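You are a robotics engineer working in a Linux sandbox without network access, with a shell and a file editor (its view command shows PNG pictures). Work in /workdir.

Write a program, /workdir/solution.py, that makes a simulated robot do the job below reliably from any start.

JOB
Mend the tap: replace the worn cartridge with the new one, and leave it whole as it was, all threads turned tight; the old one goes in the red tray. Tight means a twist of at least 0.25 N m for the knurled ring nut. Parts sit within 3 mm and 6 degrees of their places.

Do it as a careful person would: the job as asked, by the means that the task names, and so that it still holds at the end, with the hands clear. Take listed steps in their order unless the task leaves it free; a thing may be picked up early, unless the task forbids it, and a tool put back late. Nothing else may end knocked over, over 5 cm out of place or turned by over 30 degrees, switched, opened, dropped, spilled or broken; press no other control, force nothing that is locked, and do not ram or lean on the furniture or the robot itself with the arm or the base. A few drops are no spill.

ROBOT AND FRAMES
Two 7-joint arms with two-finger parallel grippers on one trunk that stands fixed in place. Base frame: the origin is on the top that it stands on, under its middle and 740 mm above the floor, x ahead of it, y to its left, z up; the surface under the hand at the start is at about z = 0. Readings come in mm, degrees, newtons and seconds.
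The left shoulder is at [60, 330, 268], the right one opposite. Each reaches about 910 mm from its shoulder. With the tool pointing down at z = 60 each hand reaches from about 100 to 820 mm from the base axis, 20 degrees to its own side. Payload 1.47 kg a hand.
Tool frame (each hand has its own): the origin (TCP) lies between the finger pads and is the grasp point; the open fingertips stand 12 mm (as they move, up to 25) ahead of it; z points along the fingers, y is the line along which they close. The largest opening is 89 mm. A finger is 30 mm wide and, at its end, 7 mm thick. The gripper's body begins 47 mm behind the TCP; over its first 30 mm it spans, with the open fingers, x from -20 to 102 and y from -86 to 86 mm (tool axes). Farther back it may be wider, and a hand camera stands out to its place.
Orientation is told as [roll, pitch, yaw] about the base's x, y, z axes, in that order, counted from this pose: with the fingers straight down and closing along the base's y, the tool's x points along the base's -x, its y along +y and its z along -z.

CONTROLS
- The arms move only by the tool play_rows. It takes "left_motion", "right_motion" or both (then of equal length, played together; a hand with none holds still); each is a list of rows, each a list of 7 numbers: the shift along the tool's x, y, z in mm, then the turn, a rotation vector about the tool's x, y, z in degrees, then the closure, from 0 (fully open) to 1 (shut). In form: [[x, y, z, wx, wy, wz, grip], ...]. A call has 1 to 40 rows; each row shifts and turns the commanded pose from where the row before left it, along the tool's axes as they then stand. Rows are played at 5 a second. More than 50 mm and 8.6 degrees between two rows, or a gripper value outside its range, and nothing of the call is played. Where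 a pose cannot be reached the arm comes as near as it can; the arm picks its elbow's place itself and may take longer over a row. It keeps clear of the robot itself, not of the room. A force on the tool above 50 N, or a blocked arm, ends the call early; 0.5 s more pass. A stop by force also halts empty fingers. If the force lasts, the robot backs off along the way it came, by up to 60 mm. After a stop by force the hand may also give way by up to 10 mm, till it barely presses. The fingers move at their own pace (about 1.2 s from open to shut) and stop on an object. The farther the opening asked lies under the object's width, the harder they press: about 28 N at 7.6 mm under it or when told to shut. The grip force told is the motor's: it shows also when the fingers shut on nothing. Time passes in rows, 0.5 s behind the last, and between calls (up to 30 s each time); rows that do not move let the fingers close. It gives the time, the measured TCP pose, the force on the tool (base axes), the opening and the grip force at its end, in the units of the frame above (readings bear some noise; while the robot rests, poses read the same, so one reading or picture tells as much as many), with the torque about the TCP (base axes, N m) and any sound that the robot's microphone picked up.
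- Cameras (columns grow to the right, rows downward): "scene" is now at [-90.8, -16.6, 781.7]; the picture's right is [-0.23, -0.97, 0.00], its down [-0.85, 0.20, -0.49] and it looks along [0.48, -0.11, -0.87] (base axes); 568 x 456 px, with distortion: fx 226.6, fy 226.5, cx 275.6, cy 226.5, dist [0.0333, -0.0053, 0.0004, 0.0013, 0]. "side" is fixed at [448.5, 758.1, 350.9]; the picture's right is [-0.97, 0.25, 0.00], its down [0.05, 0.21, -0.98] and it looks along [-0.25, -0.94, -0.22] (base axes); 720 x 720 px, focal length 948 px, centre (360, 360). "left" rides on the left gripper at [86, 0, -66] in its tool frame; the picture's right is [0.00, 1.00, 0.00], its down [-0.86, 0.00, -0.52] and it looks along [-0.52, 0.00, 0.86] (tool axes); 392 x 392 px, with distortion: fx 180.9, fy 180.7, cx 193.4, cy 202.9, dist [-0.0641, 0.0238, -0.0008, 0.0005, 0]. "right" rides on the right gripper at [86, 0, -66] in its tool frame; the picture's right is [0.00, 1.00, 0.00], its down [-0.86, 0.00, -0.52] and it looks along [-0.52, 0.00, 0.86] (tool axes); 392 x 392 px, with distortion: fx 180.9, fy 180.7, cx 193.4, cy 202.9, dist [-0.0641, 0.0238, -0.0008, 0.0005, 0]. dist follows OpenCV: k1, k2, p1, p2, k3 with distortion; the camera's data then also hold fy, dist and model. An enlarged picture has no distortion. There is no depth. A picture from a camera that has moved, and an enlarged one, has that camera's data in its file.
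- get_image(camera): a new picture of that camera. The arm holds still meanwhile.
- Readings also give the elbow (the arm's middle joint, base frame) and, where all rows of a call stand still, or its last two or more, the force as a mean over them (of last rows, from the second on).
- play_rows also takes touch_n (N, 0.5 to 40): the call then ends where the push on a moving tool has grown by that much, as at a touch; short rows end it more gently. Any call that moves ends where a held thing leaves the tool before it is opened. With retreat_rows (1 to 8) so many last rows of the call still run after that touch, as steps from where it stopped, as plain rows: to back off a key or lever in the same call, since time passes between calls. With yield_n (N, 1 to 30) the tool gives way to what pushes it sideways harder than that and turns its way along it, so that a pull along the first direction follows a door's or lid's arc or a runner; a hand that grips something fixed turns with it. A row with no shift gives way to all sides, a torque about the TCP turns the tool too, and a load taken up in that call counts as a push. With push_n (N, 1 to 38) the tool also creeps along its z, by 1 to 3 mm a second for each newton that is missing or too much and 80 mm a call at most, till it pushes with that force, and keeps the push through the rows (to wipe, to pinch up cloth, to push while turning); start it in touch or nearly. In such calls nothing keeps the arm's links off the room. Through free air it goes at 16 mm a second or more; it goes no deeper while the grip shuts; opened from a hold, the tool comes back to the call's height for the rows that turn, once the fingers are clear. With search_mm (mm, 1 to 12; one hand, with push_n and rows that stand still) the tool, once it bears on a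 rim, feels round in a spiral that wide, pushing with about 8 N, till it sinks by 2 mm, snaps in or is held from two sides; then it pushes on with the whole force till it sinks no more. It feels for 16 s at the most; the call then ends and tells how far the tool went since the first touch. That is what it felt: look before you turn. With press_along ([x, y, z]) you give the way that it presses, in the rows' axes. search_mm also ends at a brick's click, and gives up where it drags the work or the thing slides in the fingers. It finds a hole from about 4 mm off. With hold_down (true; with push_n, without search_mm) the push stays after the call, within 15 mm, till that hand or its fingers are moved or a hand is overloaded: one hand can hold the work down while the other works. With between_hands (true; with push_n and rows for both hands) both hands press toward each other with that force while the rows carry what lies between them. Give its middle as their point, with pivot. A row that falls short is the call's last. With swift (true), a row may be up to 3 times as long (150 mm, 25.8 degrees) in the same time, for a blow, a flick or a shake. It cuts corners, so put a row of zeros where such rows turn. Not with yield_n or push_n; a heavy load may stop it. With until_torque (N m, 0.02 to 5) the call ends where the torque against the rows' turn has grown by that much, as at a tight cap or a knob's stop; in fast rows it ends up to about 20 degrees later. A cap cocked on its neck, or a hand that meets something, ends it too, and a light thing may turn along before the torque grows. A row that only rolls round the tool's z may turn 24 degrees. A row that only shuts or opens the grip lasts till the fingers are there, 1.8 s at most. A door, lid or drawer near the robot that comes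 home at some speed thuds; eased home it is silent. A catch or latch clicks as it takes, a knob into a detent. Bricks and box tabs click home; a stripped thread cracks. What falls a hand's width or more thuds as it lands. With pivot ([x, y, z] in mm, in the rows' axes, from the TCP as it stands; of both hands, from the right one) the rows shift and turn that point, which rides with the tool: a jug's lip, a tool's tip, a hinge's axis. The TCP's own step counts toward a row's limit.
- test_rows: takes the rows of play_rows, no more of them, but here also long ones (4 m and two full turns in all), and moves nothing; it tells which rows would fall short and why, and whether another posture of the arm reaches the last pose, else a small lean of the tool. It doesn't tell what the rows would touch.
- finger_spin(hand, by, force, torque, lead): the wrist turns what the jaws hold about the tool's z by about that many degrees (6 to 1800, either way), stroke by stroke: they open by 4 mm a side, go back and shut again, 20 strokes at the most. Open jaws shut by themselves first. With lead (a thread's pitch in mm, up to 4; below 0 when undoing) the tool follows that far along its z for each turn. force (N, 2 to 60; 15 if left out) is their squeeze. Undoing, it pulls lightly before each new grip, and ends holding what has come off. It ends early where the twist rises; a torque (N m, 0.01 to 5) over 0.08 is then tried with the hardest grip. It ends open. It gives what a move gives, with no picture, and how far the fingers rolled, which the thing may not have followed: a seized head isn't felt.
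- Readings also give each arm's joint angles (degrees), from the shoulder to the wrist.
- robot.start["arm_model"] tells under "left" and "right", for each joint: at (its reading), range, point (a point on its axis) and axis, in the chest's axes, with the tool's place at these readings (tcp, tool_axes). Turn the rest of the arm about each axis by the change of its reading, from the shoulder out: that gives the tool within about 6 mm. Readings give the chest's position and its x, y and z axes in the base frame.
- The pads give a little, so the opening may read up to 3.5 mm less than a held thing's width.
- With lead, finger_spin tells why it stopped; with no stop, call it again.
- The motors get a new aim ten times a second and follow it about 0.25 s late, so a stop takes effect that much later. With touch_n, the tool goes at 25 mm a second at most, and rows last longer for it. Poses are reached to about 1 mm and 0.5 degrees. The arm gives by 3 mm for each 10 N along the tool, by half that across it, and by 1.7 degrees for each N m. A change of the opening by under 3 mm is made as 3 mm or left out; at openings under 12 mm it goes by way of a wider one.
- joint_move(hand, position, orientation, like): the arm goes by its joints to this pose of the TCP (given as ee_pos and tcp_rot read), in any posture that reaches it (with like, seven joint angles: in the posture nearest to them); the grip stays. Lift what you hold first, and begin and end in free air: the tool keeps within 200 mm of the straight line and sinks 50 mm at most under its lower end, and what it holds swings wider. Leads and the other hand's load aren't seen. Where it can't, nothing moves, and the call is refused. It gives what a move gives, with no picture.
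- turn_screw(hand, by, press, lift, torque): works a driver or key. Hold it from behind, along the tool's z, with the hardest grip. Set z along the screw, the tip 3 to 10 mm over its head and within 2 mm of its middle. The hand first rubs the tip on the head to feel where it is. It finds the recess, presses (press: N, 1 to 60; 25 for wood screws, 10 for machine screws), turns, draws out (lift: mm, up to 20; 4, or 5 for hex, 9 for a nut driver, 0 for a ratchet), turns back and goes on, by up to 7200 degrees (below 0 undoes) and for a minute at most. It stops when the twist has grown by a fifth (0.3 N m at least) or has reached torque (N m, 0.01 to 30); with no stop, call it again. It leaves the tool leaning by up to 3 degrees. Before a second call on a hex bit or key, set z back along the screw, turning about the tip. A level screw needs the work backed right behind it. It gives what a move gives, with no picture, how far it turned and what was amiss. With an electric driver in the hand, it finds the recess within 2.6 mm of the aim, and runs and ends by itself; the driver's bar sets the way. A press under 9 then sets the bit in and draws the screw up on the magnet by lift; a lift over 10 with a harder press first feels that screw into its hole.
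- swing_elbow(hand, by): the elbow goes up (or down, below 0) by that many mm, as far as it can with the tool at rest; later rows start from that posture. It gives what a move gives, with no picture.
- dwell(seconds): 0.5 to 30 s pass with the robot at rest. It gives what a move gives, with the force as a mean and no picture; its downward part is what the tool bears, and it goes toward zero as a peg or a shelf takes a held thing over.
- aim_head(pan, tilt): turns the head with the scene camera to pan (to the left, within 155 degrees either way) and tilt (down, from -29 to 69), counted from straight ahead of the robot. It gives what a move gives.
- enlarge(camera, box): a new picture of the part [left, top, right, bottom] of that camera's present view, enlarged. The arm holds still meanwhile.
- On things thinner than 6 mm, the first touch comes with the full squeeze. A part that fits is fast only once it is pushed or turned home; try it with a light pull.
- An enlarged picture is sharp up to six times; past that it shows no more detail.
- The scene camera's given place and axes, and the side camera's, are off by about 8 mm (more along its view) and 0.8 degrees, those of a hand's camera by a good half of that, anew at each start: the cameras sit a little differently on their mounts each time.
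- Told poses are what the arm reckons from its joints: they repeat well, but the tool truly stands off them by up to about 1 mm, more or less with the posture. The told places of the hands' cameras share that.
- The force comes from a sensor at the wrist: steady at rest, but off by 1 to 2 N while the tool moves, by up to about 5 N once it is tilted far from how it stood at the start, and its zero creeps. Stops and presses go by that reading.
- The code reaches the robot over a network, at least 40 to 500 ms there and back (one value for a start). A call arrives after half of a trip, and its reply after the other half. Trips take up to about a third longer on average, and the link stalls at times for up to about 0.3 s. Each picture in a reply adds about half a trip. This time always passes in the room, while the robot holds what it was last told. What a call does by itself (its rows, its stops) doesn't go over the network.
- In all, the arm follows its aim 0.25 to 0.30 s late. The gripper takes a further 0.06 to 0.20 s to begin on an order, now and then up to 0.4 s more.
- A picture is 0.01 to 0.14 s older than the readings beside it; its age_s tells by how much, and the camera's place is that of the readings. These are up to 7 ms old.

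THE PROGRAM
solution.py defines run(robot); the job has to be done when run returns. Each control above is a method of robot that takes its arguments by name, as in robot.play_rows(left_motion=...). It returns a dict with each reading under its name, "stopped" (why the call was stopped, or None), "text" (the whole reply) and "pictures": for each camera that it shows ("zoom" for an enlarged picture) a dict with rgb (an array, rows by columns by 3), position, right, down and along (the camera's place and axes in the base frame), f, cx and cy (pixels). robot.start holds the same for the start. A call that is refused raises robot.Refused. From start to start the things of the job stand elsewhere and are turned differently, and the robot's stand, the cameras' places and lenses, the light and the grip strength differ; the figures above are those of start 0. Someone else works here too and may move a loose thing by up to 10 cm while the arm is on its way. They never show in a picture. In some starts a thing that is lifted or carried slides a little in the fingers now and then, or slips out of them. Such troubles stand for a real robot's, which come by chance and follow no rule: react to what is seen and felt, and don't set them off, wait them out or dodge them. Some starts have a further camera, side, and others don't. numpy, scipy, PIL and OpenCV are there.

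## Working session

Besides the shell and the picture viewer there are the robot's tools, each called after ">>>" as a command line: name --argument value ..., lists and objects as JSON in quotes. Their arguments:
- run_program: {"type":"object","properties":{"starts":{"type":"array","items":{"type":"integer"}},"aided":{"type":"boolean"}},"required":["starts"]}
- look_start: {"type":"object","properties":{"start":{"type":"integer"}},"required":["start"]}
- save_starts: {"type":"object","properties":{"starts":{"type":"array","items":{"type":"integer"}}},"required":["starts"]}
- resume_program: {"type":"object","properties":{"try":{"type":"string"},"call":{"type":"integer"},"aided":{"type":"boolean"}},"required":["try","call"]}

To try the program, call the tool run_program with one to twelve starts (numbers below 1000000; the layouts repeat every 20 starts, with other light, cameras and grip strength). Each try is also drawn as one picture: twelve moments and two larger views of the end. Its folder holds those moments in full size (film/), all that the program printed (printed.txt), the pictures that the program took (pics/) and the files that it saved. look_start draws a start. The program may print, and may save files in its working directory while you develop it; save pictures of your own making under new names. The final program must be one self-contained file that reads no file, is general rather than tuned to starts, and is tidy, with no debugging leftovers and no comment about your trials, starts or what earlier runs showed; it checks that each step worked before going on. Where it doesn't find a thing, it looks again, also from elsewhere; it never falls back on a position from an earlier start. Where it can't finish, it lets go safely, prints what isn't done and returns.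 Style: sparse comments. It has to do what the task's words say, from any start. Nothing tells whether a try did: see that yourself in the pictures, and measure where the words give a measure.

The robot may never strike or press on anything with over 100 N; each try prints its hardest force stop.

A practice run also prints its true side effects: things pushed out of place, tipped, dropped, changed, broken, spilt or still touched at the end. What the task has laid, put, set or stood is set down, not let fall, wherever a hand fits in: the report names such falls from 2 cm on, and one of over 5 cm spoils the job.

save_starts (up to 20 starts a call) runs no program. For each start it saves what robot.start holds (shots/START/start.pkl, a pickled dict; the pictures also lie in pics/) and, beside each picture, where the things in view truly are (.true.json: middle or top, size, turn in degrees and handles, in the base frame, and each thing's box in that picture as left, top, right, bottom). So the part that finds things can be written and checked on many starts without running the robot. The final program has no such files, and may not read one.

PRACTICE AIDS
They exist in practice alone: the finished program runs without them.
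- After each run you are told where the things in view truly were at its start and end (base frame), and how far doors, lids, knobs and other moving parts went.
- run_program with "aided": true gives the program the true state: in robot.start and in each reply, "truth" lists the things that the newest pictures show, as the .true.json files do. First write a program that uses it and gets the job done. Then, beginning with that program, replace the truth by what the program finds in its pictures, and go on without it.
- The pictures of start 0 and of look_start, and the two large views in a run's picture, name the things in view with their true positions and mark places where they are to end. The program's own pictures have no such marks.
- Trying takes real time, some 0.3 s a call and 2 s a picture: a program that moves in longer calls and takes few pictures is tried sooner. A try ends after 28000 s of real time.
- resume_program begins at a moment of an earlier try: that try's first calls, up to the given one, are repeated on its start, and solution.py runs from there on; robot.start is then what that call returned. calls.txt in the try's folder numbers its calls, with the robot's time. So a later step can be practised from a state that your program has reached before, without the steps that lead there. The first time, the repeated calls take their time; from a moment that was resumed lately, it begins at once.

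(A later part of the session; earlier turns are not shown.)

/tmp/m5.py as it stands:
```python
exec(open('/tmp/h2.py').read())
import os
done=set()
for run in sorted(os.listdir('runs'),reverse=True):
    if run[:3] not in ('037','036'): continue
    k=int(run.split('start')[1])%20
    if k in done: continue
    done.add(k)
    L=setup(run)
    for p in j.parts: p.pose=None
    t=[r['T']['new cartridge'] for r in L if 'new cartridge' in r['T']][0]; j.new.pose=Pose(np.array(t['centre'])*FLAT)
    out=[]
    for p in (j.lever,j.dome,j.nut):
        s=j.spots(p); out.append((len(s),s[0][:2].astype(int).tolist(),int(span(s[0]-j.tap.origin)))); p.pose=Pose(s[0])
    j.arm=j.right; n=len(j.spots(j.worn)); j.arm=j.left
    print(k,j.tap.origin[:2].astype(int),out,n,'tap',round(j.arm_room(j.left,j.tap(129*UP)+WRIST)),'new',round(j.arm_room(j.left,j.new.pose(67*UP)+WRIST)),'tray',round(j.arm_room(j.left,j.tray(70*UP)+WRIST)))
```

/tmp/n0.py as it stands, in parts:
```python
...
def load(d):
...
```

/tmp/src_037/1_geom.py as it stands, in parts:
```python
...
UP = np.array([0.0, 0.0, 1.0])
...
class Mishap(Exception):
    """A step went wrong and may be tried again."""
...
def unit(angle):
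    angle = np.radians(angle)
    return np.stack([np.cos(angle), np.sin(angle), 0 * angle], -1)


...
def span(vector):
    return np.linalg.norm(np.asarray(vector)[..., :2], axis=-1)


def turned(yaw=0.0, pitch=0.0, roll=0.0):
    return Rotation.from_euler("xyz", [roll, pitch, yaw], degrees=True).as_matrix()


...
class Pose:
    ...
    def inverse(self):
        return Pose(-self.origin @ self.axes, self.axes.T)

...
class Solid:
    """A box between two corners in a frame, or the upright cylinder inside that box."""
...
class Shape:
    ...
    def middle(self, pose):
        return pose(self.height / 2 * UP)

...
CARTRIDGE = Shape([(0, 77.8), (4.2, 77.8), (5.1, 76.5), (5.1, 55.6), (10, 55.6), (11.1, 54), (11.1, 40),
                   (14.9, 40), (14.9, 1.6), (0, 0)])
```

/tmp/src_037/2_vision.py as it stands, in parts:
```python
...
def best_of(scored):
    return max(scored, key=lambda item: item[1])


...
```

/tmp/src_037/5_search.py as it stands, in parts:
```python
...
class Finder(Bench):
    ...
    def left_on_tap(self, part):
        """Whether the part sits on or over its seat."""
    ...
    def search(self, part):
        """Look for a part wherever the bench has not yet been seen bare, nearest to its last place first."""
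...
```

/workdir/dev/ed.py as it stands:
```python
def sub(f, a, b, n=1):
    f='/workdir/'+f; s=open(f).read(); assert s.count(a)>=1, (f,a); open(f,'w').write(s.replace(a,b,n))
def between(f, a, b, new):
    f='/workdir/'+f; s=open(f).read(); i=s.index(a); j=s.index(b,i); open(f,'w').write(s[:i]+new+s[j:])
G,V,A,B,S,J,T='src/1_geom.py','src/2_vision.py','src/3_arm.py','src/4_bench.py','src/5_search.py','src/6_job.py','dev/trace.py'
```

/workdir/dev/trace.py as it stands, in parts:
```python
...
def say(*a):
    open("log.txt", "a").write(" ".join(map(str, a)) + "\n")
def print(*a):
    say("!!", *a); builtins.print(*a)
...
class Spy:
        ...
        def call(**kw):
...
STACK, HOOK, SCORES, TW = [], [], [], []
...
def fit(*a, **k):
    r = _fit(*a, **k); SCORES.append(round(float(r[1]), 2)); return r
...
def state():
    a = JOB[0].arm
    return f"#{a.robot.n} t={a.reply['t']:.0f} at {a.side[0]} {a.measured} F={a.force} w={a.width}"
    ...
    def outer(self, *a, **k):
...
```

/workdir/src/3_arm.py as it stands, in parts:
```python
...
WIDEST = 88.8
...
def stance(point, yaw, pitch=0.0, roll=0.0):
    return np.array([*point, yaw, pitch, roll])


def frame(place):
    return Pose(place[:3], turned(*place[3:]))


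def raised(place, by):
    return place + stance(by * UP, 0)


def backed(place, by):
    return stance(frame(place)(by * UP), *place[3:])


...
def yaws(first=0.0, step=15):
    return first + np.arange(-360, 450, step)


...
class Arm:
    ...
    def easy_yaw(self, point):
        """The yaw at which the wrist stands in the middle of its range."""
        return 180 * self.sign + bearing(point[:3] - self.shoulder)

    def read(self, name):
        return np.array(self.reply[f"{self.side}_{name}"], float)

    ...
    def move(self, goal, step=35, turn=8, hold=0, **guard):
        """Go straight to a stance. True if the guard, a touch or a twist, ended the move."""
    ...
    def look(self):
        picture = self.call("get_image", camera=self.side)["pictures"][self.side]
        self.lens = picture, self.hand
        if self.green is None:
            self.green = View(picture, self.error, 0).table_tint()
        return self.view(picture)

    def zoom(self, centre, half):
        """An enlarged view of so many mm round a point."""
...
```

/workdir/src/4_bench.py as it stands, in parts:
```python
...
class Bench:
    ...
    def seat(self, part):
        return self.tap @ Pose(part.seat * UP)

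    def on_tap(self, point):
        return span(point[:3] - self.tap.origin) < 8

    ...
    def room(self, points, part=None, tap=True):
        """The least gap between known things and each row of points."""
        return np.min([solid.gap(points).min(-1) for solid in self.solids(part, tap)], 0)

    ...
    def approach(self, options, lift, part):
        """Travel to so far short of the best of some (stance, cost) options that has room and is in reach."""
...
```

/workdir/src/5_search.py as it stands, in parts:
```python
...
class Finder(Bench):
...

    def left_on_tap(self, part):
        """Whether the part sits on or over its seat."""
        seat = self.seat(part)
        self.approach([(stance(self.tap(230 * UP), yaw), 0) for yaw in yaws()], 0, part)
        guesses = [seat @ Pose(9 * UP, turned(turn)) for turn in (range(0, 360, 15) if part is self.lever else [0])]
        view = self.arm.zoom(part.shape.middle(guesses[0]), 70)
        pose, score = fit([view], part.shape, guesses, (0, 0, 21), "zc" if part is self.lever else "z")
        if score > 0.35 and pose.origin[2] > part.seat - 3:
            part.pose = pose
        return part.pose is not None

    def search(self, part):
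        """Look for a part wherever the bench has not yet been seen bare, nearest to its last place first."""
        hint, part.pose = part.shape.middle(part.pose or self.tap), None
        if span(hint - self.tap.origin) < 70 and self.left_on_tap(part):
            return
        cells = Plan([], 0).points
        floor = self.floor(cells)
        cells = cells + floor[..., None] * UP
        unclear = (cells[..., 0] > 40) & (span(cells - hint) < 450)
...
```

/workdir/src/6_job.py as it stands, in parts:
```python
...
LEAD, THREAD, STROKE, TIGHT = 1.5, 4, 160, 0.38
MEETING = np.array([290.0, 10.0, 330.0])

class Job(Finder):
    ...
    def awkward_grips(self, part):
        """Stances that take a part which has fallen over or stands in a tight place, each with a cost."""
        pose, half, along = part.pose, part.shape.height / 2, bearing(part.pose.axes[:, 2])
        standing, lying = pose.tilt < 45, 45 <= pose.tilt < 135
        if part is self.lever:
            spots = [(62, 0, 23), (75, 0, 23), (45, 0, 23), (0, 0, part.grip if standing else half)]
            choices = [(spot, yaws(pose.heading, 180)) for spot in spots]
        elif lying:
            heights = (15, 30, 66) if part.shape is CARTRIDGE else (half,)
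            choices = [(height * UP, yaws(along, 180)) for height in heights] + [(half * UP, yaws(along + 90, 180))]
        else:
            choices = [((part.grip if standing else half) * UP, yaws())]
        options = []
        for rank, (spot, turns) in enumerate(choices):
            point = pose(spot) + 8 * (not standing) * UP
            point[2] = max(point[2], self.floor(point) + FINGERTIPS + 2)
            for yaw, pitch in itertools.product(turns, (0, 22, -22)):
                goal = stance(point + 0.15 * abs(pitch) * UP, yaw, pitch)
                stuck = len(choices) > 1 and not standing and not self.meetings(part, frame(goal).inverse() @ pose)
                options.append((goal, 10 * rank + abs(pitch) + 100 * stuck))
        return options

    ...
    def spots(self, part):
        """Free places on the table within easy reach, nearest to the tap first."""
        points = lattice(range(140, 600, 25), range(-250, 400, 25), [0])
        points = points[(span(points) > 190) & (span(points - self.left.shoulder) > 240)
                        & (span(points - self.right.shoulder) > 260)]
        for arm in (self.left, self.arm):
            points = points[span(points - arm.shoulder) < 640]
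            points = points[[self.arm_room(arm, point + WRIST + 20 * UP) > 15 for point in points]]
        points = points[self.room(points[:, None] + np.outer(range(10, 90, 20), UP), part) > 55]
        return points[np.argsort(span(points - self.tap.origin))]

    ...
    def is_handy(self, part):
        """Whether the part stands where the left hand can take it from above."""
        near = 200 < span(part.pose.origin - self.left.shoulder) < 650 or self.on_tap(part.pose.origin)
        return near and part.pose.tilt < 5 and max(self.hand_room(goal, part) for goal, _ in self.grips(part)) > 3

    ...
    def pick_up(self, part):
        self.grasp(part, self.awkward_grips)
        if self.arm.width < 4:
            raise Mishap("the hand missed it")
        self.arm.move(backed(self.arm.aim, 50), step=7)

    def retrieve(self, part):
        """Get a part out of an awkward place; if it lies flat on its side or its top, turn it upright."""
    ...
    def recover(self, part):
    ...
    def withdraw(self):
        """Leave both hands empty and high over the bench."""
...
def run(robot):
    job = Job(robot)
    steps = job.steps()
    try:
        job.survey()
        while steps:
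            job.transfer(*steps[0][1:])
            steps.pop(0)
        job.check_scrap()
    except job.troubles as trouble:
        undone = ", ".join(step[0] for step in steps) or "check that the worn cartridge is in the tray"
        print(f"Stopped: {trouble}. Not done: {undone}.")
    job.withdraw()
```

```bash
cd /workdir; cat > /tmp/e3.py <<'E'
exec(open('/workdir/dev/ed.py').read())
sub(J,"""        points = points[self.room(points[:, None] + np.outer(range(10, 90, 20), UP), part) > 55]
""","""        room = self.room(points[:, None] + np.outer(range(10, 90, 20), UP), part)
        points = points[room >= min(55, np.percentile(room, 93))]
""")
E
python3 /tmp/e3.py; sed -i "s/if run\[:3\] not in ('037','036'): continue/if run[:3] not in ('037','035','029'): continue/; s/n=len(j.spots(j.worn));/s=j.spots(j.worn); n=(len(s),round(min(j.room(q+np.outer(range(10,90,20),UP),j.worn) for q in s)));/" /tmp/m5.py; python3 /tmp/m5.py | tail -20; ./mk dev/trace.py
```

```text
3 [169 150] [(69, [290, 150], 120), (57, [290, 250], 156), (56, [340, 75], 185)] (54, 55) tap 246 new 184 tray 202
2 [170 200] [(34, [240, 75], 143), (32, [265, -50], 267), (22, [340, -100], 344)] (14, 57) tap 227 new 146 tray 173
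1 [219 150] [(41, [290, 25], 143), (30, [215, 0], 150), (22, [315, -50], 221)] (18, 57) tap 208 new 17 tray 172
0 [319  50] [(78, [390, 175], 142), (70, [390, -75], 143), (64, [315, 200], 149)] (15, 50) tap 240 new 292 tray 258
19 [269 100] [(56, [390, 100], 120), (50, [340, 225], 142), (34, [365, -100], 222)] (15, 49) tap 274 new 167 tray 245
18 [170 149] [(105, [290, 75], 140), (90, [290, 225], 140), (85, [265, 0], 176)] (78, 56) tap 269 new 175 tray 278
17 [170 149] [(28, [240, -75], 235), (18, [265, -150], 314), (12, [190, -25], 176)] (10, 54) tap 209 new 123 tray 239
16 [220 149] [(30, [340, 150], 119), (29, [315, 300], 178), (20, [365, 375], 268)] (19, 58) tap 278 new 196 tray 164
15 [170 149] [(52, [240, 25], 142), (39, [265, -50], 220), (29, [340, -100], 301)] (16, 57) tap 206 new 227 tray 216
14 [220 149] [(77, [340, 100], 129), (71, [315, 25], 156), (62, [265, -75], 229)] (50, 57) tap 211 new 119 tray 198
13 [269  99] [(44, [290, 250], 151), (40, [340, -100], 211), (23, [315, 325], 229)] (20, 62) tap 215 new 122 tray 231
12 [170 100] [(20, [265, -25], 156), (17, [290, -100], 233), (10, [290, -200], 323)] (9, 34) tap 153 new 138 tray 204
7 [169 150] [(86, [290, 100], 130), (73, [240, 25], 143), (57, [290, 250], 156)] (50, 56) tap 288 new 213 tray 329
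6 [220 149] [(69, [340, 150], 119), (60, [215, 0], 149), (52, [340, 50], 156)] (42, 55) tap 251 new 190 tray 251
5 [170 149] [(57, [290, 150], 119), (52, [290, 50], 155), (44, [340, -25], 243)] (37, 57) tap 226 new 176 tray 222
4 [319  50] [(95, [440, 50], 120), (87, [390, 175], 143), (66, [215, -50], 145)] (16, 49) tap 303 new 343 tray 168
10 [220 201] [(86, [340, 125], 141), (79, [340, 300], 154), (73, [290, 50], 166)] (63, 57) tap 285 new 194 tray 269
11 [269 100] [(28, [340, 225], 143), (20, [215, -25], 136), (20, [315, 300], 204)] (14, 40) tap 251 new 148 tray 144
9 [319 150] [(64, [390, 25], 144), (47, [315, 300], 149), (34, [190, 75], 150)] (29, 58) tap 238 new 196 tray 205
8 [270 250] [(100, [240, 100], 153), (95, [215, 25], 232), (85, [465, 100], 245)] (81, 57) tap 279 new 274 tray 145
```

```bash
cd /workdir; ls dev; W=260 ./lg 037_start122 1 34 | grep "lay_out\|calibrate\|release\|sight dome\|sight lever" | tail -9; python3 - <<'E'
import pickle
L=pickle.load(open('/workdir/runs/037_start122/log.pkl','rb')); print(list(L[-1]['error']), list(L[-1]['green']), L[-1]['tap'], L[-1]['T']['red tray'])
E
sed -n 352,356p runs/037_start122/calls.txt
```

```text
a1.py
a2.py
a3.py
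calib.py
drop.py
e1.py
e2.py
e3.py
e4.py
e5.py
e6.py
e7.py
e8.py
e9.py
ed.py
feas.py
flip.py
lib.py
off.py
tools.py
trace.py
world.py
  lay_out  views 3 tap (array([170.2, 200.3,   0. ]), 179) [0.2 0.3] tray [ 172. -158.    0.] [-1. -3.] leaflet [310.  231.5   0. ] new [196.  -8.   0.] [-6.  6.] 
      sight lever [0.76] [169.9 200.1 174.4] -179.1 err [ 0.4  0.1 -0.6] 0.9deg 
      sight lever [0.76] [169.8 200.1 174.2] -179.1 err [ 0.3  0.1 -0.8] 0.9deg 
    release lever #77 t=98 at l [315.3 -76.5  24.  122.3   0.1  -0.1] F=[-0.6 -0.1 -0.3] w=54.4 
    sight lever [0.64] [315.8 -76.6   0. ] 123.3 err [ 0.6 -0.5  0. ] 0.3deg 
      sight dome [0.59] [171.4 199.5 174.7] 179.4 err [ 0.4 -0.5  0.7] 
      sight dome [0.54] [170.7 200.1 173.9] 179.4 err [-0.3  0.1 -0.1] 
    release dome #101 t=133 at l [239.3  49.6  26.   92.7   0.1   0.2] F=[-0.4 -0.2 -0.6] w=65.2 
    sight dome [0.63] [240.3  49.4   0. ] 137.8 err [ 1.3 -0.6  0. ] 
[np.float64(2.591441730737932), np.float64(2.339721197403288), np.float64(1.2834236669346017), np.float64(-0.32464006127279593), np.float64(-0.11274539300632215), np.float64(-0.1749873678853572)] [np.float32(-0.21202445), np.float32(-0.12311244)] (array([170.22485863, 200.25768557,   0.        ]), 179.35584479327017) {'name': 'red tray', 'centre': [173.0, -155.0, 13.0], 'size': [130.0, 100.0, 25.0], 'yaw': -76.0, 'tilt': 0, 'foot_top_z': [0.0, 25.0]}
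352 564.3 s play_rows
353 565.3 s play_rows
354 565.3 s enlarge
355 570.8 s test_rows
356 572.4 s play_rows
```

```bash
cd /workdir; cat > dev/res.py <<'E'

def survey(s):
    s.tap=Pose((170.22,200.26,0),turned(179.36)); s.tray=Pose((172,-158,0),turned(104))
    s.leaflet=Solid(Pose((310,231.5,0),turned(2,27)),(0,-225,-100),(200,225,305))
    s.left.error=np.array([2.591,2.340,1.283,-0.3246,-0.1127,-0.175]); s.left.green=np.array([-0.212,-0.123]); s.left.look()
    s.right.opening=56.5
    s.lever.pose=Pose((315.8,-76.6,0),turned(123.3)); s.dome.pose=Pose((240.3,49.4,0)); s.new.pose=Pose((196,-8,0)); s.worn.pose=s.seat(s.worn)
    s.nut.pose=Pose((489,-49,0)); s.recover(s.nut)
Job.survey=survey
_steps=Job.steps
Job.steps=lambda s:_steps(s)[3:]
E
./mk dev/trace.py dev/res.py
```

```text
(no output)
```

>>> resume_program --try "037_start122" --call 354 --aided true

```text
start 122: the program ran to its end; ended at 603 s after 23 calls; force stops 0; side effects: none; picture: runs/038_start122/film.png
truly, at the start (base frame, mm): new cartridge middle [202.0, -14.0, 39.0], turned 87.0 degrees; chrome dome middle [170.0, 200.0, 122.0], turned -90.0 degrees; mixer lever middle [136.0, 200.0, 158.0], turned -90.0 degrees; worn cartridge middle [168.0, 200.0, 121.0], turned -90.0 degrees; scrap top [173.0, -155.0, 4.0], turned -76.0 degrees; leaflet middle [413.0, 230.0, 133.0], turned -89.0 degrees
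truly, at the end (base frame, mm): new cartridge middle [202.0, -14.0, 39.0], turned 87.0 degrees; knurled ring nut middle [489.0, -49.0, 9.0], turned -118.0 degrees; chrome dome middle [239.0, 50.0, 17.0], turned -132.0 degrees; mixer lever middle [297.0, -48.0, 14.0], turned -147.0 degrees; worn cartridge middle [168.0, 200.0, 121.0], turned -90.0 degrees; scrap top [173.0, -155.0, 4.0], turned -76.0 degrees; leaflet middle [413.0, 230.0, 133.0], turned -89.0 degrees; red tray middle [173.0, -155.0, 13.0], turned -76.0 degrees
```

```bash
cd /workdir; W=260 ./lg 038_start122 1 40 | tail -22
```

```text
      approach ring nut [ 489.2  -48.9   27.  -270.     0.     0. ] strain -123 room 10 q [  8.   21.1  26.5 117.3 -13.5  44.6 132.5] 
      sight RAISED TypeError('cannot unpack non-iterable NoneType object') #23 t=603 at r [ 489.1  -49.5   86.4 -269.7    0.2   -0.1] F=[-0.1 -0.2  0.1] w=56.5 []
!!EXC Traceback (most recent call last):
    try: _run(Spy(robot))
         ~~~~^^^^^^^^^^^^
    job.survey()
    s.nut.pose=Pose((489,-49,0)); s.recover(s.nut)
                                  ~~~~~~~~~^^^^^^^
    r = inner(self, *a, **k)
    self.retrieve(part)
    r = inner(self, *a, **k)
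    means(part)
    self.grasp(part, self.awkward_grips)
    r = inner(self, *a, **k)
    self.confirm(part, 20)
    pose = self.sight(part, part.pose, (reach, reach, 0))
    r = inner(self, *a, **k)
    view = view or self.arm.zoom(part.shape.middle(guess), 45 + reach[0] / 2)
                   ~~~~~~~~~~~~~^^^^^^^^^^^^^^^^^^^^^^^^^^^^^^^^^^^^^^^^^^^^^
    picture, hand = self.lens
TypeError: cannot unpack non-iterable NoneType object
```

```bash
cd /workdir; cat > /tmp/e4.py <<'E'
exec(open('/workdir/dev/ed.py').read())
sub(A,"""        picture, hand = self.lens
""","""        if not self.lens:
            self.look()
        picture, hand = self.lens
""")
sub(J,"""        print(f"Stopped: {trouble}. Not done: {undone}.")
    job.withdraw()
""","""        print(f"Stopped: {trouble}. Not done: {undone}.")
    finally:
        job.withdraw()
""")
E
python3 /tmp/e4.py; ./mk dev/trace.py dev/res.py
```

```text
(no output)
```

>>> resume_program --try "037_start122" --call 354 --aided true

```text
start 122: the program ran to its end; ended at 1019 s after 301 calls; force stops 0; side effects: none; picture: runs/039_start122/film.png
truly, at the start (base frame, mm): new cartridge middle [202.0, -14.0, 39.0], turned 87.0 degrees; chrome dome middle [170.0, 200.0, 122.0], turned -90.0 degrees; mixer lever middle [136.0, 200.0, 158.0], turned -90.0 degrees; worn cartridge middle [168.0, 200.0, 121.0], turned -90.0 degrees; scrap top [173.0, -155.0, 4.0], turned -76.0 degrees; leaflet middle [413.0, 230.0, 133.0], turned -89.0 degrees
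truly, at the end (base frame, mm): new cartridge middle [202.0, -14.0, 39.0], turned 87.0 degrees; knurled ring nut middle [315.0, -176.0, 9.0], turned 1.0 degrees; chrome dome middle [239.0, 50.0, 17.0], turned -132.0 degrees; mixer lever middle [297.0, -48.0, 14.0], turned -147.0 degrees; worn cartridge middle [156.0, 186.0, 143.0], turned -70.0 degrees; scrap top [173.0, -155.0, 4.0], turned -76.0 degrees; leaflet middle [413.0, 230.0, 133.0], turned -89.0 degrees
worn cartridge: stopped in row 5 (left hand): the held thing left the tool; the commanded pose is now the measured one
Stopped: the worn cartridge was not found. Not done: put the worn cartridge in the tray, fit the new cartridge, tighten the ring nut, snap the dome on, snap the lever on.
```

```bash
cd /workdir; W=250 ./lg 039_start122 1 70 | grep -v "^ *sight\|stow" | sed -n '1,40p'; python3 - <<'E'
import pickle
from PIL import Image
L=pickle.load(open('/workdir/runs/039_start122/log.pkl','rb'))
ks=[i for i,r in enumerate(L) if 'left_on_tap' in r['tag']]
print([(i,L[i]['tag'],L[i]['n']) for i in ks], L[ks[0]]['T']['worn cartridge'])
ims=[Image.fromarray(L[i]['pic']['rgb']).resize((500,500),Image.LANCZOS) for i in (ks[0],ks[0]+1,ks[-1])]
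c=Image.new('RGB',(1500,500))
for k,im in enumerate(ims): c.paste(im,(500*k,0))
c.save('/tmp/v.png')
E
```

```text
  free_hands  #6 t=568 at l [489.6 -48.9 204.7  89.8  -0.1  -0.1] F=[-0.3 -0.5 -1.1] w=56.2 
    approach ring nut [489. -49. 200.  90.   0.   0.] strain -49 room 23 q [ 26.5  21.7  17.8  94.4  -7.4  64.9 -43.4] 
      approach ring nut [490.3 -47.8 290.  180.    0.    0. ] strain 41 room 20 q [34.9 19.3  8.  82.2 -2.7 78.7 43.2] 
    identify ring nut at [490.3 -47.8   0. ] [[0.91, 0.93]] -> 0.91 (array([489.3, -49. ,   8.9]), 0, 0) err [0.3 0.  0. ] 
  search ring nut {'name': 'knurled ring nut', 'centre': [489.0, -49.0, 9.0], 'size': [44.0, 44.0, 18.0], 'yaw': -118.0, 'tilt': 0, 'foot_top_z': [0.0, 18.0]} 
      approach RAISED NoRoom('the hand has no room') #15 t=578 at l [490.2 -48.4 289.7 180.1   0.    0.1] F=[-0.6 -0.5 -1.4] w=56.2 []
      approach ring nut [ 489.3  -49.    27.  -270.     0.     0. ] strain -123 room 10 q [  7.8  21.   26.7 117.4 -13.4  44.4 132.5] 
    grasp ring nut #31 t=614 at r [ 488.7  -48.2   27.2 -270.1    0.    -0.1] F=[ 0.1  0.  -0.2] w=43.9 [16s]
  retrieve ring nut #32 t=616 at r [ 489.3  -48.6   76.8 -270.1    0.    -0.2] F=[ 0.4 -0.1 -1.1] w=43.9 [28s]
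      approach ring nut [ 314.6 -175.9   27.2 -148.7    0.     0. ] strain 0 room 28 q [ 10.8 -25.5  21.5 159.7  13.1  45.2 -10.2] 
      release ring nut #42 t=634 at r [ 314.9 -175.5   31.  -148.7   -0.1   -0.2] F=[-0.2  0.2 -0.1] w=56.5 
  free_hands  #49 t=593 at l [289.3 399.5 329.9 180.1   0.    0.1] F=[-0.3 -0.4 -0.9] w=56.2 [32s]
    approach ring nut [ 315.2 -174.7  200.   120.     0.     0. ] strain 3 room 152 q [ 35.1  22.9  33.2  95.8 -13.5  65.3  12.2] 
      approach ring nut [ 315.7 -174.6  200.    30.     0.     0. ] strain -87 room 129 q [ 31.3  23.9  38.   95.7 -15.7  65.6 -76.4] 
    identify ring nut at [ 315.7 -174.6    0. ] [[0.9, 0.91]] -> 0.90 (array([ 315.5, -175.3,    8.9]), 0, 0) err [0.5 0.7 0. ] 
  search ring nut {'name': 'knurled ring nut', 'centre': [315.0, -176.0, 9.0], 'size': [44.0, 44.0, 18.0], 'yaw': 1.0, 'tilt': 0, 'foot_top_z': [0.0, 18.0]} [19s]
  find_tray  moved 6 [-1.  3.] 
recover ring nut #61 t=659 at l [ 316.3 -175.6  200.7   30.2    0.2   -0.2] F=[-0.5 -0.3 -1.1] w=56.2 [98s]
      approach worn cartridge [170.2 200.3 149.  134.4   0.    0. ] strain 4 room 55 q [ 34.1 -70.4  11.8 165.9  11.2  84.2  -8.8] 
    grasp worn cartridge #74 t=683 at l [169.9 200.3 148.4 134.3   0.    0.2] F=[-2.3 -2.3 -0.9] w=21.2 
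    bear  to 156.4 dF [ -1.   -0.4 -16.4] #81 t=691 at l [169.7 200.7 156.4 134.3  -0.2   0.1] F=[ -1.1  -0.9 -17.6] w=21.2 
   #82 play_rows ['stopped in row 5 (left hand): the held thing left the tool; the commanded pose is now the measured one']
  take RAISED Mishap('stopped in row 5 (left hand): the held thing left the tool; the commanded pose is now the measured one') #82 t=693 at l [170.4 199.  197.6 134.3   0.1   0. ] F=[-0.2 -1.3 -0.7] w=0.0 []
!! worn cartridge: stopped in row 5 (left hand): the held thing left the tool; the commanded pose is now the measured one
      release worn cartridge #84 t=697 at l [170.4 199.  197.5 134.3   0.    0. ] F=[-0.7 -0.5 -1.4] w=40.7 
    free_hands  #87 t=698 at l [170.5 199.3 205.1 134.3   0.    0. ] F=[ 0.  -0.6 -1.5] w=40.7 
        approach worn cartridge [170.2 200.3 230.  135.    0.    0. ] strain 5 room 66 q [ 42.8 -68.7   4.6 162.6   4.3  86.   -1. ] 
      left_on_tap worn cartridge False [0.28] False {'name': 'worn cartridge', 'centre': [161.0, 207.0, 147.0], 'size': [30.0, 33.0, 78.0], 'yaw': -76.0, 'tilt': 19, 'foot_top_z': [104.0, 191.0]} 
      approach worn cartridge [170.8 199.  200.  120.    0.    0. ] strain -10 room 65 q [ 47.3 -68.9   1.8 167.7   1.8  81.2 -12.1] 
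        approach worn cartridge [172.1 200.6 200.  210.    0.    0. ] strain 79 room 41 q [ 33.9 -70.7  11.8 167.5  11.1  82.7  66.2] 
      identify worn cartridge at [172.1 200.6  15. ] [[0.24, 0.28]] -> 0.04  
      approach worn cartridge [108. 140. 200.  90.   0.   0.] strain -14 room 65 q [ 77.1 -61.1  -0.9 165.2  -1.   75.8 -13. ] 
        approach worn cartridge [114.6 146.8 200.  180.    0.    0. ] strain 73 room 61 q [ 57.6 -64.1  12.9 165.5  11.7  78.3  60.8] 
      identify worn cartridge at [114.6 146.8   4.5] [[0.2, 0.25]] -> 0.01  
      approach worn cartridge [148. 124. 200. 120.   0.   0.] strain 7 room 63 q [ 71.1 -52.7  -3.7 162.   -3.1  70.6   9.8] 
        approach worn cartridge [162.8 123.1 200.  210.    0.    0. ] strain 94 room 61 q [ 46.7 -51.9  14.5 160.7  12.1  70.8  81.7] 
      identify worn cartridge at [162.8 123.1   4.3] [[0.19, 0.25]] -> 0.00  
      approach worn cartridge [208. 148. 200. 120.   0.   0.] strain -9 room 64 q [ 64.5 -50.8 -12.1 160.6  -9.9  69.6   0.1] 
        approach worn cartridge [210.3 150.6 200.  210.    0.    0. ] strain 80 room 59 q [ 41.6 -50.3   7.4 160.9   5.9  69.   74.2] 
      identify worn cartridge at [210.3 150.6   9.2] [[0.24, 0.33]] -> 0.10  
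[(12, 'recover:worn/search/left_on_tap', 93), (73, 'recover:worn/search/left_on_tap', 299)] {'name': 'worn cartridge', 'centre': [161.0, 207.0, 147.0], 'size': [30.0, 33.0, 78.0], 'yaw': -76.0, 'tilt': 19, 'foot_top_z': [104.0, 191.0]}
```

View /tmp/v.png

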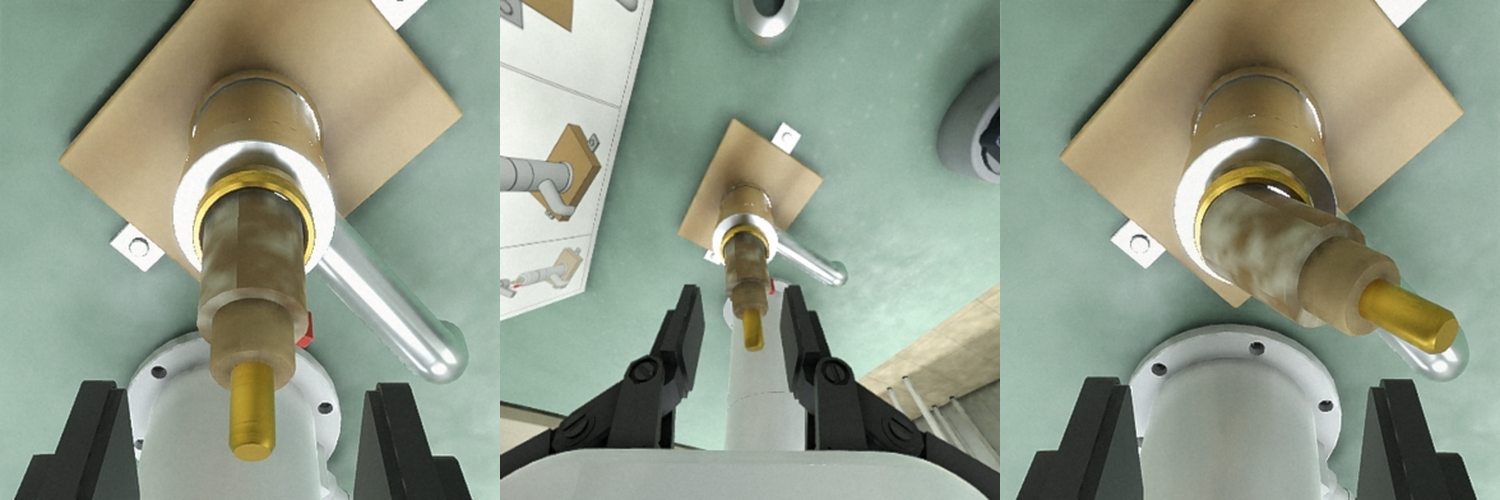

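```bash
cd /workdir; python3 - <<'E'
import os,re,ast
import numpy as np
n=0;tot=0
for run in sorted(os.listdir('runs')):
    f=f'runs/{run}/log.txt'
    if run[:3]<'019' or not os.path.exists(f): continue
    t=open(f).read(); lines=t.split('\n')
    for i,l in enumerate(lines):
        if 'RAISED' in l and 'left the tool' in l:
            tot+=1
            nat='stopped in row' in l
            nxt=[x for x in lines[i:i+16] if 'left_on_tap' in x and 'RAISED' not in x]
            if nxt:
                m=re.search(r'left_on_tap (.*?) (True|False) (\[.*?\]) .*?(\{.*|None)',nxt[0]); T=ast.literal_eval(m[4]) if m else None
                pos=re.search(r'at . \[(.*?)\]',l)
                if T and T['centre'][2]>90: print(run,'nat' if nat else 'emu',l.split()[0],pos and pos[1].split()[2],m[1],m[2],m[3],T['centre'][2],T['tilt'])
                elif not T: print(run,'nat' if nat else 'emu',l.split()[0],pos and pos[1].split()[2],m and m.groups()[:3])
print(tot)
E
echo; grep -h "RAISED Mishap('stopped in row.*left the tool" runs/0{29,30,35,36,37}*/log.txt | sed -E 's/ RAISED.* at . \[ */ /; s/\] F.*//' | awk '{print $1,$4}' | tr '\n' ';'
```

```text
024_start11 emu take 193.4 dome True [0.53] 123.0 0
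025_start3 emu take 184.4 ring nut True [0.65] 121.0 0
025_start4 emu mount 184.7 ring nut True [0.59] 121.0 0
030_start67 emu mount 192.3 dome True [0.61] 123.0 0
030_start8 emu take 141. dome True [0.58] 123.0 0
030_start9 emu mount 182.1 lever True [0.63] 159.0 0
035_start0 emu take 200.1 dome True [0.58] 123.0 0
035_start3 emu take 184.3 ring nut True [0.68] 121.0 0
035_start7 emu mount 181.4 lever True [0.62] 159.0 0
036_start102 nat take 196.4 ('worn cartridge', 'True', '[0.49]')
036_start108 nat take 196.8 ('ring nut', 'True', '[0.68]')
039_start122 nat take 197.6 worn cartridge False [0.28] 147.0 19
129

approach 197.4;park 53.5;take 93.;approach 166.2;take 61.9;approach 173.4;hand_over 232.;take 57.4;approach 128.1;approach 119.9;park 54.5;hand_over 337.8;park 57.3;approach 180.9;hand_over 337.5;hand_over 247.7;park 55.4;hand_over 158.7;hand_over 331.3;take 196.4;take 42.2;approach 193.7;park 53.3;take 196.8;approach 195.4;take 65.3;approach 113.5;
```

```bash
cd /workdir; cat > /tmp/e5.py <<'E'
exec(open('/workdir/dev/ed.py').read())
between(S,"    def left_on_tap(self","    def search(self",'''    def left_on_tap(self, part):
        """Whether the part sits on its seat or is perched over it."""
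        seat, views, headings = self.seat(part), [], range(0, 360, 15)
        for best in self.arm.easy_yaw(seat.origin) + np.array([45, -45]):
            self.approach([(stance(self.tap(240 * UP), yaw), abs(yaw - best)) for yaw in yaws()], 0, part)
            views.append(self.arm.zoom(part.shape.middle(seat) + 15 * UP, 75))
        upright = [seat @ Pose(9 * UP, turned(heading)) for heading in (headings if part is self.lever else [0])]
        askew = [seat @ Pose(21 * UP, turned(heading, tilt)) for heading in headings for tilt in (12, 25, 38)]
        perch, rating = fit(views, part.shape, askew, (9, 9, 21), "xyzabc")
        pose, score = best_of([fit(views, part.shape, upright, (0, 0, 21), "zc" if part is self.lever else "z"),
                               (perch, rating - 0.1)])
        if score > 0.35 and pose.origin[2] > part.seat - 3:
            part.pose = pose
        return part.pose is not None

''')
sub(J,"""                options.append((goal, 10 * rank + abs(pitch) + 100 * stuck))
""","""                askew = standing * (frame(goal).inverse() @ pose).tilt
                options.append((goal, 10 * rank + abs(pitch) + 2 * askew + 100 * stuck))
""")
sub(J,"""        near = 200 < span(part.pose.origin - self.left.shoulder) < 650 or self.on_tap(part.pose.origin)
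""","""        foot = part.pose.origin
        near = self.on_tap(foot) if foot[2] > PERCHED else 200 < span(foot - self.left.shoulder) < 650
""")
sub(J,"""        self.arm.move(backed(self.arm.aim, 50), step=7)

""","""        self.arm.move(raised(self.arm.aim, 70) if part.pose.origin[2] > PERCHED else backed(self.arm.aim, 50), step=7)

""")
sub(J,"""MEETING = ""","""PERCHED = 78  # a part whose foot is higher than this is on the tap
MEETING = """)
E
python3 /tmp/e5.py; cat > dev/perch.py <<'E'

# test: let a part go a little off the tap's axis
PR = []
_inspect = Job.inspect
def inspect(self, part):
    r = _inspect(self, part); arm = self.arm
    if not PR: PR.extend([np.random.default_rng(zlib.crc32(np.round(arm.robot.start["left_ee_pos"], 1).tobytes()) + 5), set()])
    rng, done = PR
    key = (part.name, STACK[-1].split(":")[0])
    if self.on_tap(arm.aim) and key not in done:
        done.add(key)
        if rng.random() < (0.9 if part.shape is CARTRIDGE else 0.3):
            off = rng.uniform(1.5, 5) if part.shape is CARTRIDGE else rng.uniform(3, 9)
            arm.move(arm.aim + stance(off * unit(rng.uniform(0, 360)) - rng.uniform(0, 8) * UP, 0), hold=1)
            g = 1 - (arm.width + 9) / WIDEST
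            arm.call("play_rows", left_motion=[[0, 0, 0, 0, 0, 0, g]] * 4 + [[0, 0, -30, 0, 0, 0, g], [0, 0, 0, 0, 0, 0, 1]]); arm.aim = arm.measured
            say("#### DROP", key, round(off, 1), state())
            raise Mishap("the held thing left the tool")
    return r
Job.inspect = inspect
E
./mk dev/trace.py dev/perch.py; grep -n "def take" -A22 src/6_job.py | head -30
```

```text
125:    def take(self, part):
126-        arm, on_tap = self.arm, self.on_tap(part.pose.origin)
127-        if part is self.new and not on_tap:
128-            self.find_lug(part)
129-        zero = self.grasp(part, self.grips)
130-        self.check_width(part)
131-        if on_tap and part is self.nut:
132-            self.unscrew()
133-        elif on_tap:
134-            arm.bear(arm.position[2] + 8, 40, zero)
135-        height = part.seat + self.clear_of_tap(part) if on_tap else 40
136-        taken = arm.aim
137-        try:
138-            arm.move(raised(taken, height - arm.hold.origin[2] - taken[2]), step=7)
139-            self.inspect(part)
140-        except Mishap:
141-            if not on_tap and arm.width > 3:
142-                arm.move(taken, step=4, touch_n=3)
143-            raise
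144-
145-    def regrip(self, foot, yaw):
146-        """Let the ring nut go, turn the hand and grip again. Returns the force on the empty hand."""
147-        arm, goal = self.arm, stance(self.tap((foot + self.nut.grip) * UP), yaw)
```

>>> run_program --starts '[124,125,126,127,128,129]' --aided true

```text
start 124: the program ran to its end; ended at 3393 s after 1968 calls; force stops 0; side effects: none; picture: runs/040_start124/film.png
truly, at the start (base frame, mm): new cartridge middle [249.0, 113.0, 39.0], turned 60.0 degrees; chrome dome middle [320.0, 50.0, 122.0], turned -90.0 degrees; mixer lever middle [286.0, 50.0, 158.0], turned -90.0 degrees; worn cartridge middle [318.0, 50.0, 121.0], turned -90.0 degrees; scrap top [386.0, -154.0, 4.0], turned -135.0 degrees; red tray middle [386.0, -154.0, 13.0], turned -135.0 degrees; leaflet middle [631.0, 95.0, 133.0], turned -100.0 degrees
truly, at the end (base frame, mm): new cartridge middle [319.0, 50.0, 121.0], turned -90.0 degrees; knurled ring nut middle [320.0, 50.0, 117.0], turned -51.0 degrees; chrome dome middle [320.0, 50.0, 122.0], turned -122.0 degrees; mixer lever middle [-26.0, -59.0, 14.0], turned 50.0 degrees; worn cartridge middle [389.0, -157.0, 43.0], turned 106.0 degrees; scrap top [386.0, -154.0, 4.0], turned -135.0 degrees; red tray middle [386.0, -154.0, 13.0], turned -135.0 degrees; leaflet middle [632.0, 95.0, 133.0], turned -99.0 degrees
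dome: stopped in row 10 (left hand): the held thing left the tool; the commanded pose is now the measured one
worn cartridge: the held thing left the tool
worn cartridge: stopped in row 6 (left hand): the held thing left the tool; the commanded pose is now the measured one
new cartridge: the held thing left the tool
lever: stopped in row 9 (left hand): the held thing left the tool; the commanded pose is now the measured one
lever: the held thing left the tool
lever: no hand can get at it
lever: no hand can get at it
Stopped: the lever was not found. Not done: snap the lever on.

start 125: the program ran to its end; ended at 995 s after 670 calls; force stops 0; side effects: tp worn was dropped, not set down; picture: runs/040_start125/film.png
truly, at the start (base frame, mm): new cartridge middle [218.0, 40.0, 39.0], turned -81.0 degrees; chrome dome middle [170.0, 150.0, 122.0], turned -90.0 degrees; mixer lever middle [136.0, 150.0, 158.0], turned -90.0 degrees; worn cartridge middle [168.0, 150.0, 121.0], turned -90.0 degrees; scrap top [188.0, -77.0, 4.0], turned -126.0 degrees; leaflet middle [435.0, 241.0, 133.0], turned -76.0 degrees; contact glue tube middle [490.0, 660.0, 75.0], turned -99.0 degrees; red tray middle [188.0, -77.0, 13.0], turned -126.0 degrees
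truly, at the end (base frame, mm): new cartridge middle [218.0, 40.0, 39.0], turned -81.0 degrees; knurled ring nut middle [291.0, -150.0, 9.0], turned 131.0 degrees; chrome dome middle [365.0, -75.0, 17.0], turned -83.0 degrees; mixer lever middle [312.0, 32.0, 14.0], turned -172.0 degrees; worn cartridge middle [12.0, 219.0, 14.0], turned -21.0 degrees; scrap top [188.0, -77.0, 4.0], turned -126.0 degrees; leaflet middle [435.0, 241.0, 133.0], turned -76.0 degrees; red tray middle [188.0, -77.0, 13.0], turned -126.0 degrees
ring nut: the held thing left the tool
worn cartridge: the held thing left the tool
worn cartridge: no hand can get at it
Stopped: the worn cartridge was not found. Not done: put the worn cartridge in the tray, fit the new cartridge, tighten the ring nut, snap the dome on, snap the lever on.

start 126: the program ran to its end; ended at 130 s after 101 calls; force stops 0; side effects: tp lever is still touched; picture: runs/040_start126/film.png
truly, at the start (base frame, mm): new cartridge middle [293.0, -20.0, 39.0], turned -7.0 degrees; chrome dome middle [220.0, 150.0, 122.0], turned -90.0 degrees; mixer lever middle [186.0, 150.0, 158.0], turned -90.0 degrees; scrap top [278.0, -179.0, 4.0], turned -69.0 degrees; leaflet middle [492.0, 273.0, 133.0], turned -74.0 degrees; red tray middle [278.0, -179.0, 13.0], turned -69.0 degrees
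truly, at the end (base frame, mm): new cartridge middle [293.0, -20.0, 39.0], turned -7.0 degrees; chrome dome middle [220.0, 150.0, 122.0], turned -90.0 degrees; mixer lever middle [186.0, -41.0, 98.0], turned -162.0 degrees; worn cartridge middle [218.0, 150.0, 121.0], turned -90.0 degrees; scrap top [278.0, -179.0, 4.0], turned -69.0 degrees; red tray middle [278.0, -179.0, 13.0], turned -69.0 degrees; leaflet middle [492.0, 273.0, 133.0], turned -74.0 degrees
lever: it does not sit right in the hand

start 127: the program ran to its end; ended at 1003 s after 669 calls; force stops 0; side effects: none; picture: runs/040_start127/film.png
truly, at the start (base frame, mm): new cartridge middle [267.0, 181.0, 39.0], turned -100.0 degrees; chrome dome middle [170.0, 150.0, 122.0], turned -90.0 degrees; mixer lever middle [136.0, 150.0, 158.0], turned -90.0 degrees; scrap top [52.0, -175.0, 4.0], turned -61.0 degrees; leaflet middle [504.0, 131.0, 133.0], turned -88.0 degrees
truly, at the end (base frame, mm): new cartridge middle [168.0, 150.0, 121.0], turned -91.0 degrees; chrome dome middle [170.0, 150.0, 122.0], turned -90.0 degrees; mixer lever middle [136.0, 150.0, 158.0], turned -90.0 degrees; worn cartridge middle [52.0, -144.0, 43.0], turned 69.0 degrees; scrap top [52.0, -175.0, 4.0], turned -61.0 degrees; red tray middle [52.0, -175.0, 13.0], turned -61.0 degrees
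worn cartridge: the held thing left the tool
new cartridge: the held thing left the tool

start 128: the program ran to its end; ended at 2255 s after 1133 calls; force stops 0; side effects: none; picture: runs/040_start128/film.png
truly, at the start (base frame, mm): new cartridge middle [165.0, 116.0, 39.0], turned -72.0 degrees; chrome dome middle [270.0, 250.0, 122.0], turned -90.0 degrees; mixer lever middle [236.0, 250.0, 158.0], turned -90.0 degrees; worn cartridge middle [268.0, 250.0, 121.0], turned -90.0 degrees; scrap top [357.0, 55.0, 4.0], turned -83.0 degrees; leaflet middle [511.0, 395.0, 133.0], turned -87.0 degrees; red tray middle [357.0, 55.0, 13.0], turned -83.0 degrees
truly, at the end (base frame, mm): new cartridge middle [268.0, 250.0, 121.0], turned -90.0 degrees; chrome dome middle [270.0, 250.0, 122.0], turned -77.0 degrees; mixer lever middle [236.0, 250.0, 158.0], turned -91.0 degrees; worn cartridge middle [359.0, 52.0, 43.0], turned -117.0 degrees; scrap top [357.0, 55.0, 4.0], turned -83.0 degrees; red tray middle [357.0, 55.0, 13.0], turned -83.0 degrees; leaflet middle [511.0, 395.0, 133.0], turned -87.0 degrees
worn cartridge: the held thing left the tool
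new cartridge: the held thing left the tool
new cartridge: stopped in row 11 (left hand): the held thing left the tool; the commanded pose is now the measured one
new cartridge: stopped in row 7 (left hand): the held thing left the tool; the commanded pose is now the measured one
ring nut: the held thing left the tool
lever: the held thing left the tool

start 129: the program ran to its end; ended at 1009 s after 681 calls; force stops 0; side effects: none; picture: runs/040_start129/film.png
truly, at the start (base frame, mm): new cartridge middle [257.0, 39.0, 39.0], turned -165.0 degrees; chrome dome middle [320.0, 150.0, 122.0], turned -90.0 degrees; mixer lever middle [286.0, 150.0, 158.0], turned -90.0 degrees; scrap top [264.0, -150.0, 4.0], turned -85.0 degrees; leaflet middle [561.0, 299.0, 133.0], turned -107.0 degrees
truly, at the end (base frame, mm): new cartridge middle [318.0, 150.0, 121.0], turned -91.0 degrees; chrome dome middle [320.0, 150.0, 122.0], turned -112.0 degrees; mixer lever middle [286.0, 151.0, 158.0], turned -91.0 degrees; worn cartridge middle [265.0, -150.0, 43.0], turned -89.0 degrees; scrap top [264.0, -150.0, 4.0], turned -85.0 degrees; red tray middle [264.0, -150.0, 13.0], turned -85.0 degrees
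ring nut: the held thing left the tool
worn cartridge: the held thing left the tool
worn cartridge: it is not where it was
new cartridge: stopped in row 5 (left hand): the held thing left the tool; the commanded pose is now the measured one
ring nut: the held thing left the tool
dome: the held thing left the tool
```

```bash
cd /workdir; W=240 ./lg 040_start126 10 60 | tail -32
```

```text
    self.recover(part)
    r = inner(self, *a, **k)
    self.free_hands()
    r = inner(self, *a, **k)
    self.free_hand()
    self.park(part)
    r = inner(self, *a, **k)
    if view.sample(bare, ground[None]).mean() > 0.85 and self.set_down(part, goal):
       ~~~~~~~~~~~^^^^^^^^^^^^^^^^^^^^
    return cv2.remap(np.float32(image), np.float32(self.project(points)), None, cv2.INTER_LINEAR)
           ~~~~~~~~~^^^^^^^^^^^^^^^^^^^^^^^^^^^^^^^^^^^^^^^^^^^^^^^^^^^^^^^^^^^^^^^^^^^^^^^^^^^^^
cv2.error: OpenCV(4.12.0) /io/opencv/modules/imgproc/src/imgwarp.cpp:1703: error: (-215:Assertion failed) !_map1.empty() in function 'remap'


During handling of the above exception, another exception occurred:

Traceback (most recent call last):
cv2.error: OpenCV(4.12.0) /io/opencv/modules/imgproc/src/imgwarp.cpp:1703: error: (-215:Assertion failed) !_map1.empty() in function 'remap'
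```

```bash
cd /workdir; for r in 124 125 127 128 129; do echo == $r; grep "#### DROP\|left_on_tap" runs/040_start$r/log.txt | sed -E "s/'name'.*'centre'/c/; s/'size': \[[^]]*\], //; s/#[0-9]+ t=.*//" | cut -c1-210; done
```

```text
== 124
#### DROP ('worn cartridge', 'take') 4.2 
      left_on_tap worn cartridge False [0.42, 0.25] False {c: [161.0, 123.0, 14.0], 'yaw': 92.0, 'tilt': 90, 'foot_top_z': [-8.0, 36.0]} 
#### DROP ('new cartridge', 'mount') 3.5 
      left_on_tap new cartridge True [0.78, 0.11] [315.4  54.5 113. ] {c: [330.0, 35.0, 145.0], 'yaw': -110.0, 'tilt': 39, 'foot_top_z': [100.0, 189.0]} 
#### DROP ('lever', 'mount') 8.2 
      left_on_tap lever False [0.21, 0.11] False {c: [-26.0, -59.0, 14.0], 'yaw': 50.0, 'tilt': 180, 'foot_top_z': [0.0, 27.0]} 
      left_on_tap lever False [0.22, 0.14] False {c: [-26.0, -59.0, 14.0], 'yaw': 50.0, 'tilt': 180, 'foot_top_z': [0.0, 27.0]} [20s]
== 125
#### DROP ('ring nut', 'take') 3.4 
      left_on_tap ring nut True [0.79, 0.37] [170.8 150.  120.8] {c: [168.0, 147.0, 130.0], 'yaw': 110.0, 'tilt': 20, 'foot_top_z': [111.0, 149.0]} 
#### DROP ('worn cartridge', 'take') 3.6 
      left_on_tap worn cartridge False [0.44, 0.17] False {c: [12.0, 219.0, 14.0], 'yaw': -21.0, 'tilt': 90, 'foot_top_z': [-8.0, 36.0]} 
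      left_on_tap worn cartridge False [0.43, 0.18] False {c: [12.0, 219.0, 14.0], 'yaw': -21.0, 'tilt': 90, 'foot_top_z': [-8.0, 36.0]} [17s]
== 127
#### DROP ('worn cartridge', 'take') 2.3 
      left_on_tap worn cartridge True [0.64, 0.28] [171.5 153.1 111.9] {c: [164.0, 136.0, 146.0], 'yaw': -90.0, 'tilt': 28, 'foot_top_z': [103.0, 190.0]} 
#### DROP ('new cartridge', 'mount') 4.2 
      left_on_tap new cartridge True [0.72, 0.32] [172.  150.2 111.7] {c: [161.0, 148.0, 150.0], 'yaw': -92.0, 'tilt': 14, 'foot_top_z': [107.0, 192.0]} 
== 128
#### DROP ('worn cartridge', 'take') 3.8 
      left_on_tap worn cartridge True [0.64, 0.25] [270.2 249.1 112.9] {c: [266.0, 256.0, 152.0], 'yaw': -95.0, 'tilt': 10, 'foot_top_z': [110.0, 194.0]} 
#### DROP ('new cartridge', 'mount') 3.5 
      left_on_tap new cartridge False [0.38, 0.32] False {c: [152.0, 200.0, 14.0], 'yaw': 120.0, 'tilt': 90, 'foot_top_z': [-8.0, 36.0]} 
#### DROP ('ring nut', 'mount') 8.2 
      left_on_tap ring nut True [0.7, 0.69] [270.5 249.8 112.5] {c: [270.0, 250.0, 121.0], 'yaw': -60.0, 'tilt': 0, 'foot_top_z': [112.0, 130.0]} 
#### DROP ('lever', 'mount') 5.0 
      left_on_tap lever False [0.26, 0.1] False {c: [135.0, 217.0, 14.0], 'yaw': -5.0, 'tilt': 180, 'foot_top_z': [0.0, 27.0]} 
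== 129
#### DROP ('ring nut', 'take') 3.3 
      left_on_tap ring nut True [0.7, 0.3] [318.5 149.6 121.5] {c: [316.0, 150.0, 130.0], 'yaw': -47.0, 'tilt': 21, 'foot_top_z': [111.0, 150.0]} 
#### DROP ('worn cartridge', 'take') 3.3 
      left_on_tap worn cartridge True [0.64, 0.31] [320.7 150.2 114. ] {c: [317.0, 149.0, 153.0], 'yaw': -94.0, 'tilt': 4, 'foot_top_z': [112.0, 193.0]} 
#### DROP ('ring nut', 'mount') 3.8 
      left_on_tap ring nut True [0.66, 0.65] [319.4 149.6 112.7] {c: [320.0, 150.0, 121.0], 'yaw': -46.0, 'tilt': 0, 'foot_top_z': [112.0, 130.0]} 
#### DROP ('dome', 'mount') 5.8 
      left_on_tap dome True [0.6, 0.57] [319.4 149.6 106.2] {c: [320.0, 150.0, 123.0], 'yaw': -111.0, 'tilt': 0, 'foot_top_z': [106.0, 139.0]} 
```

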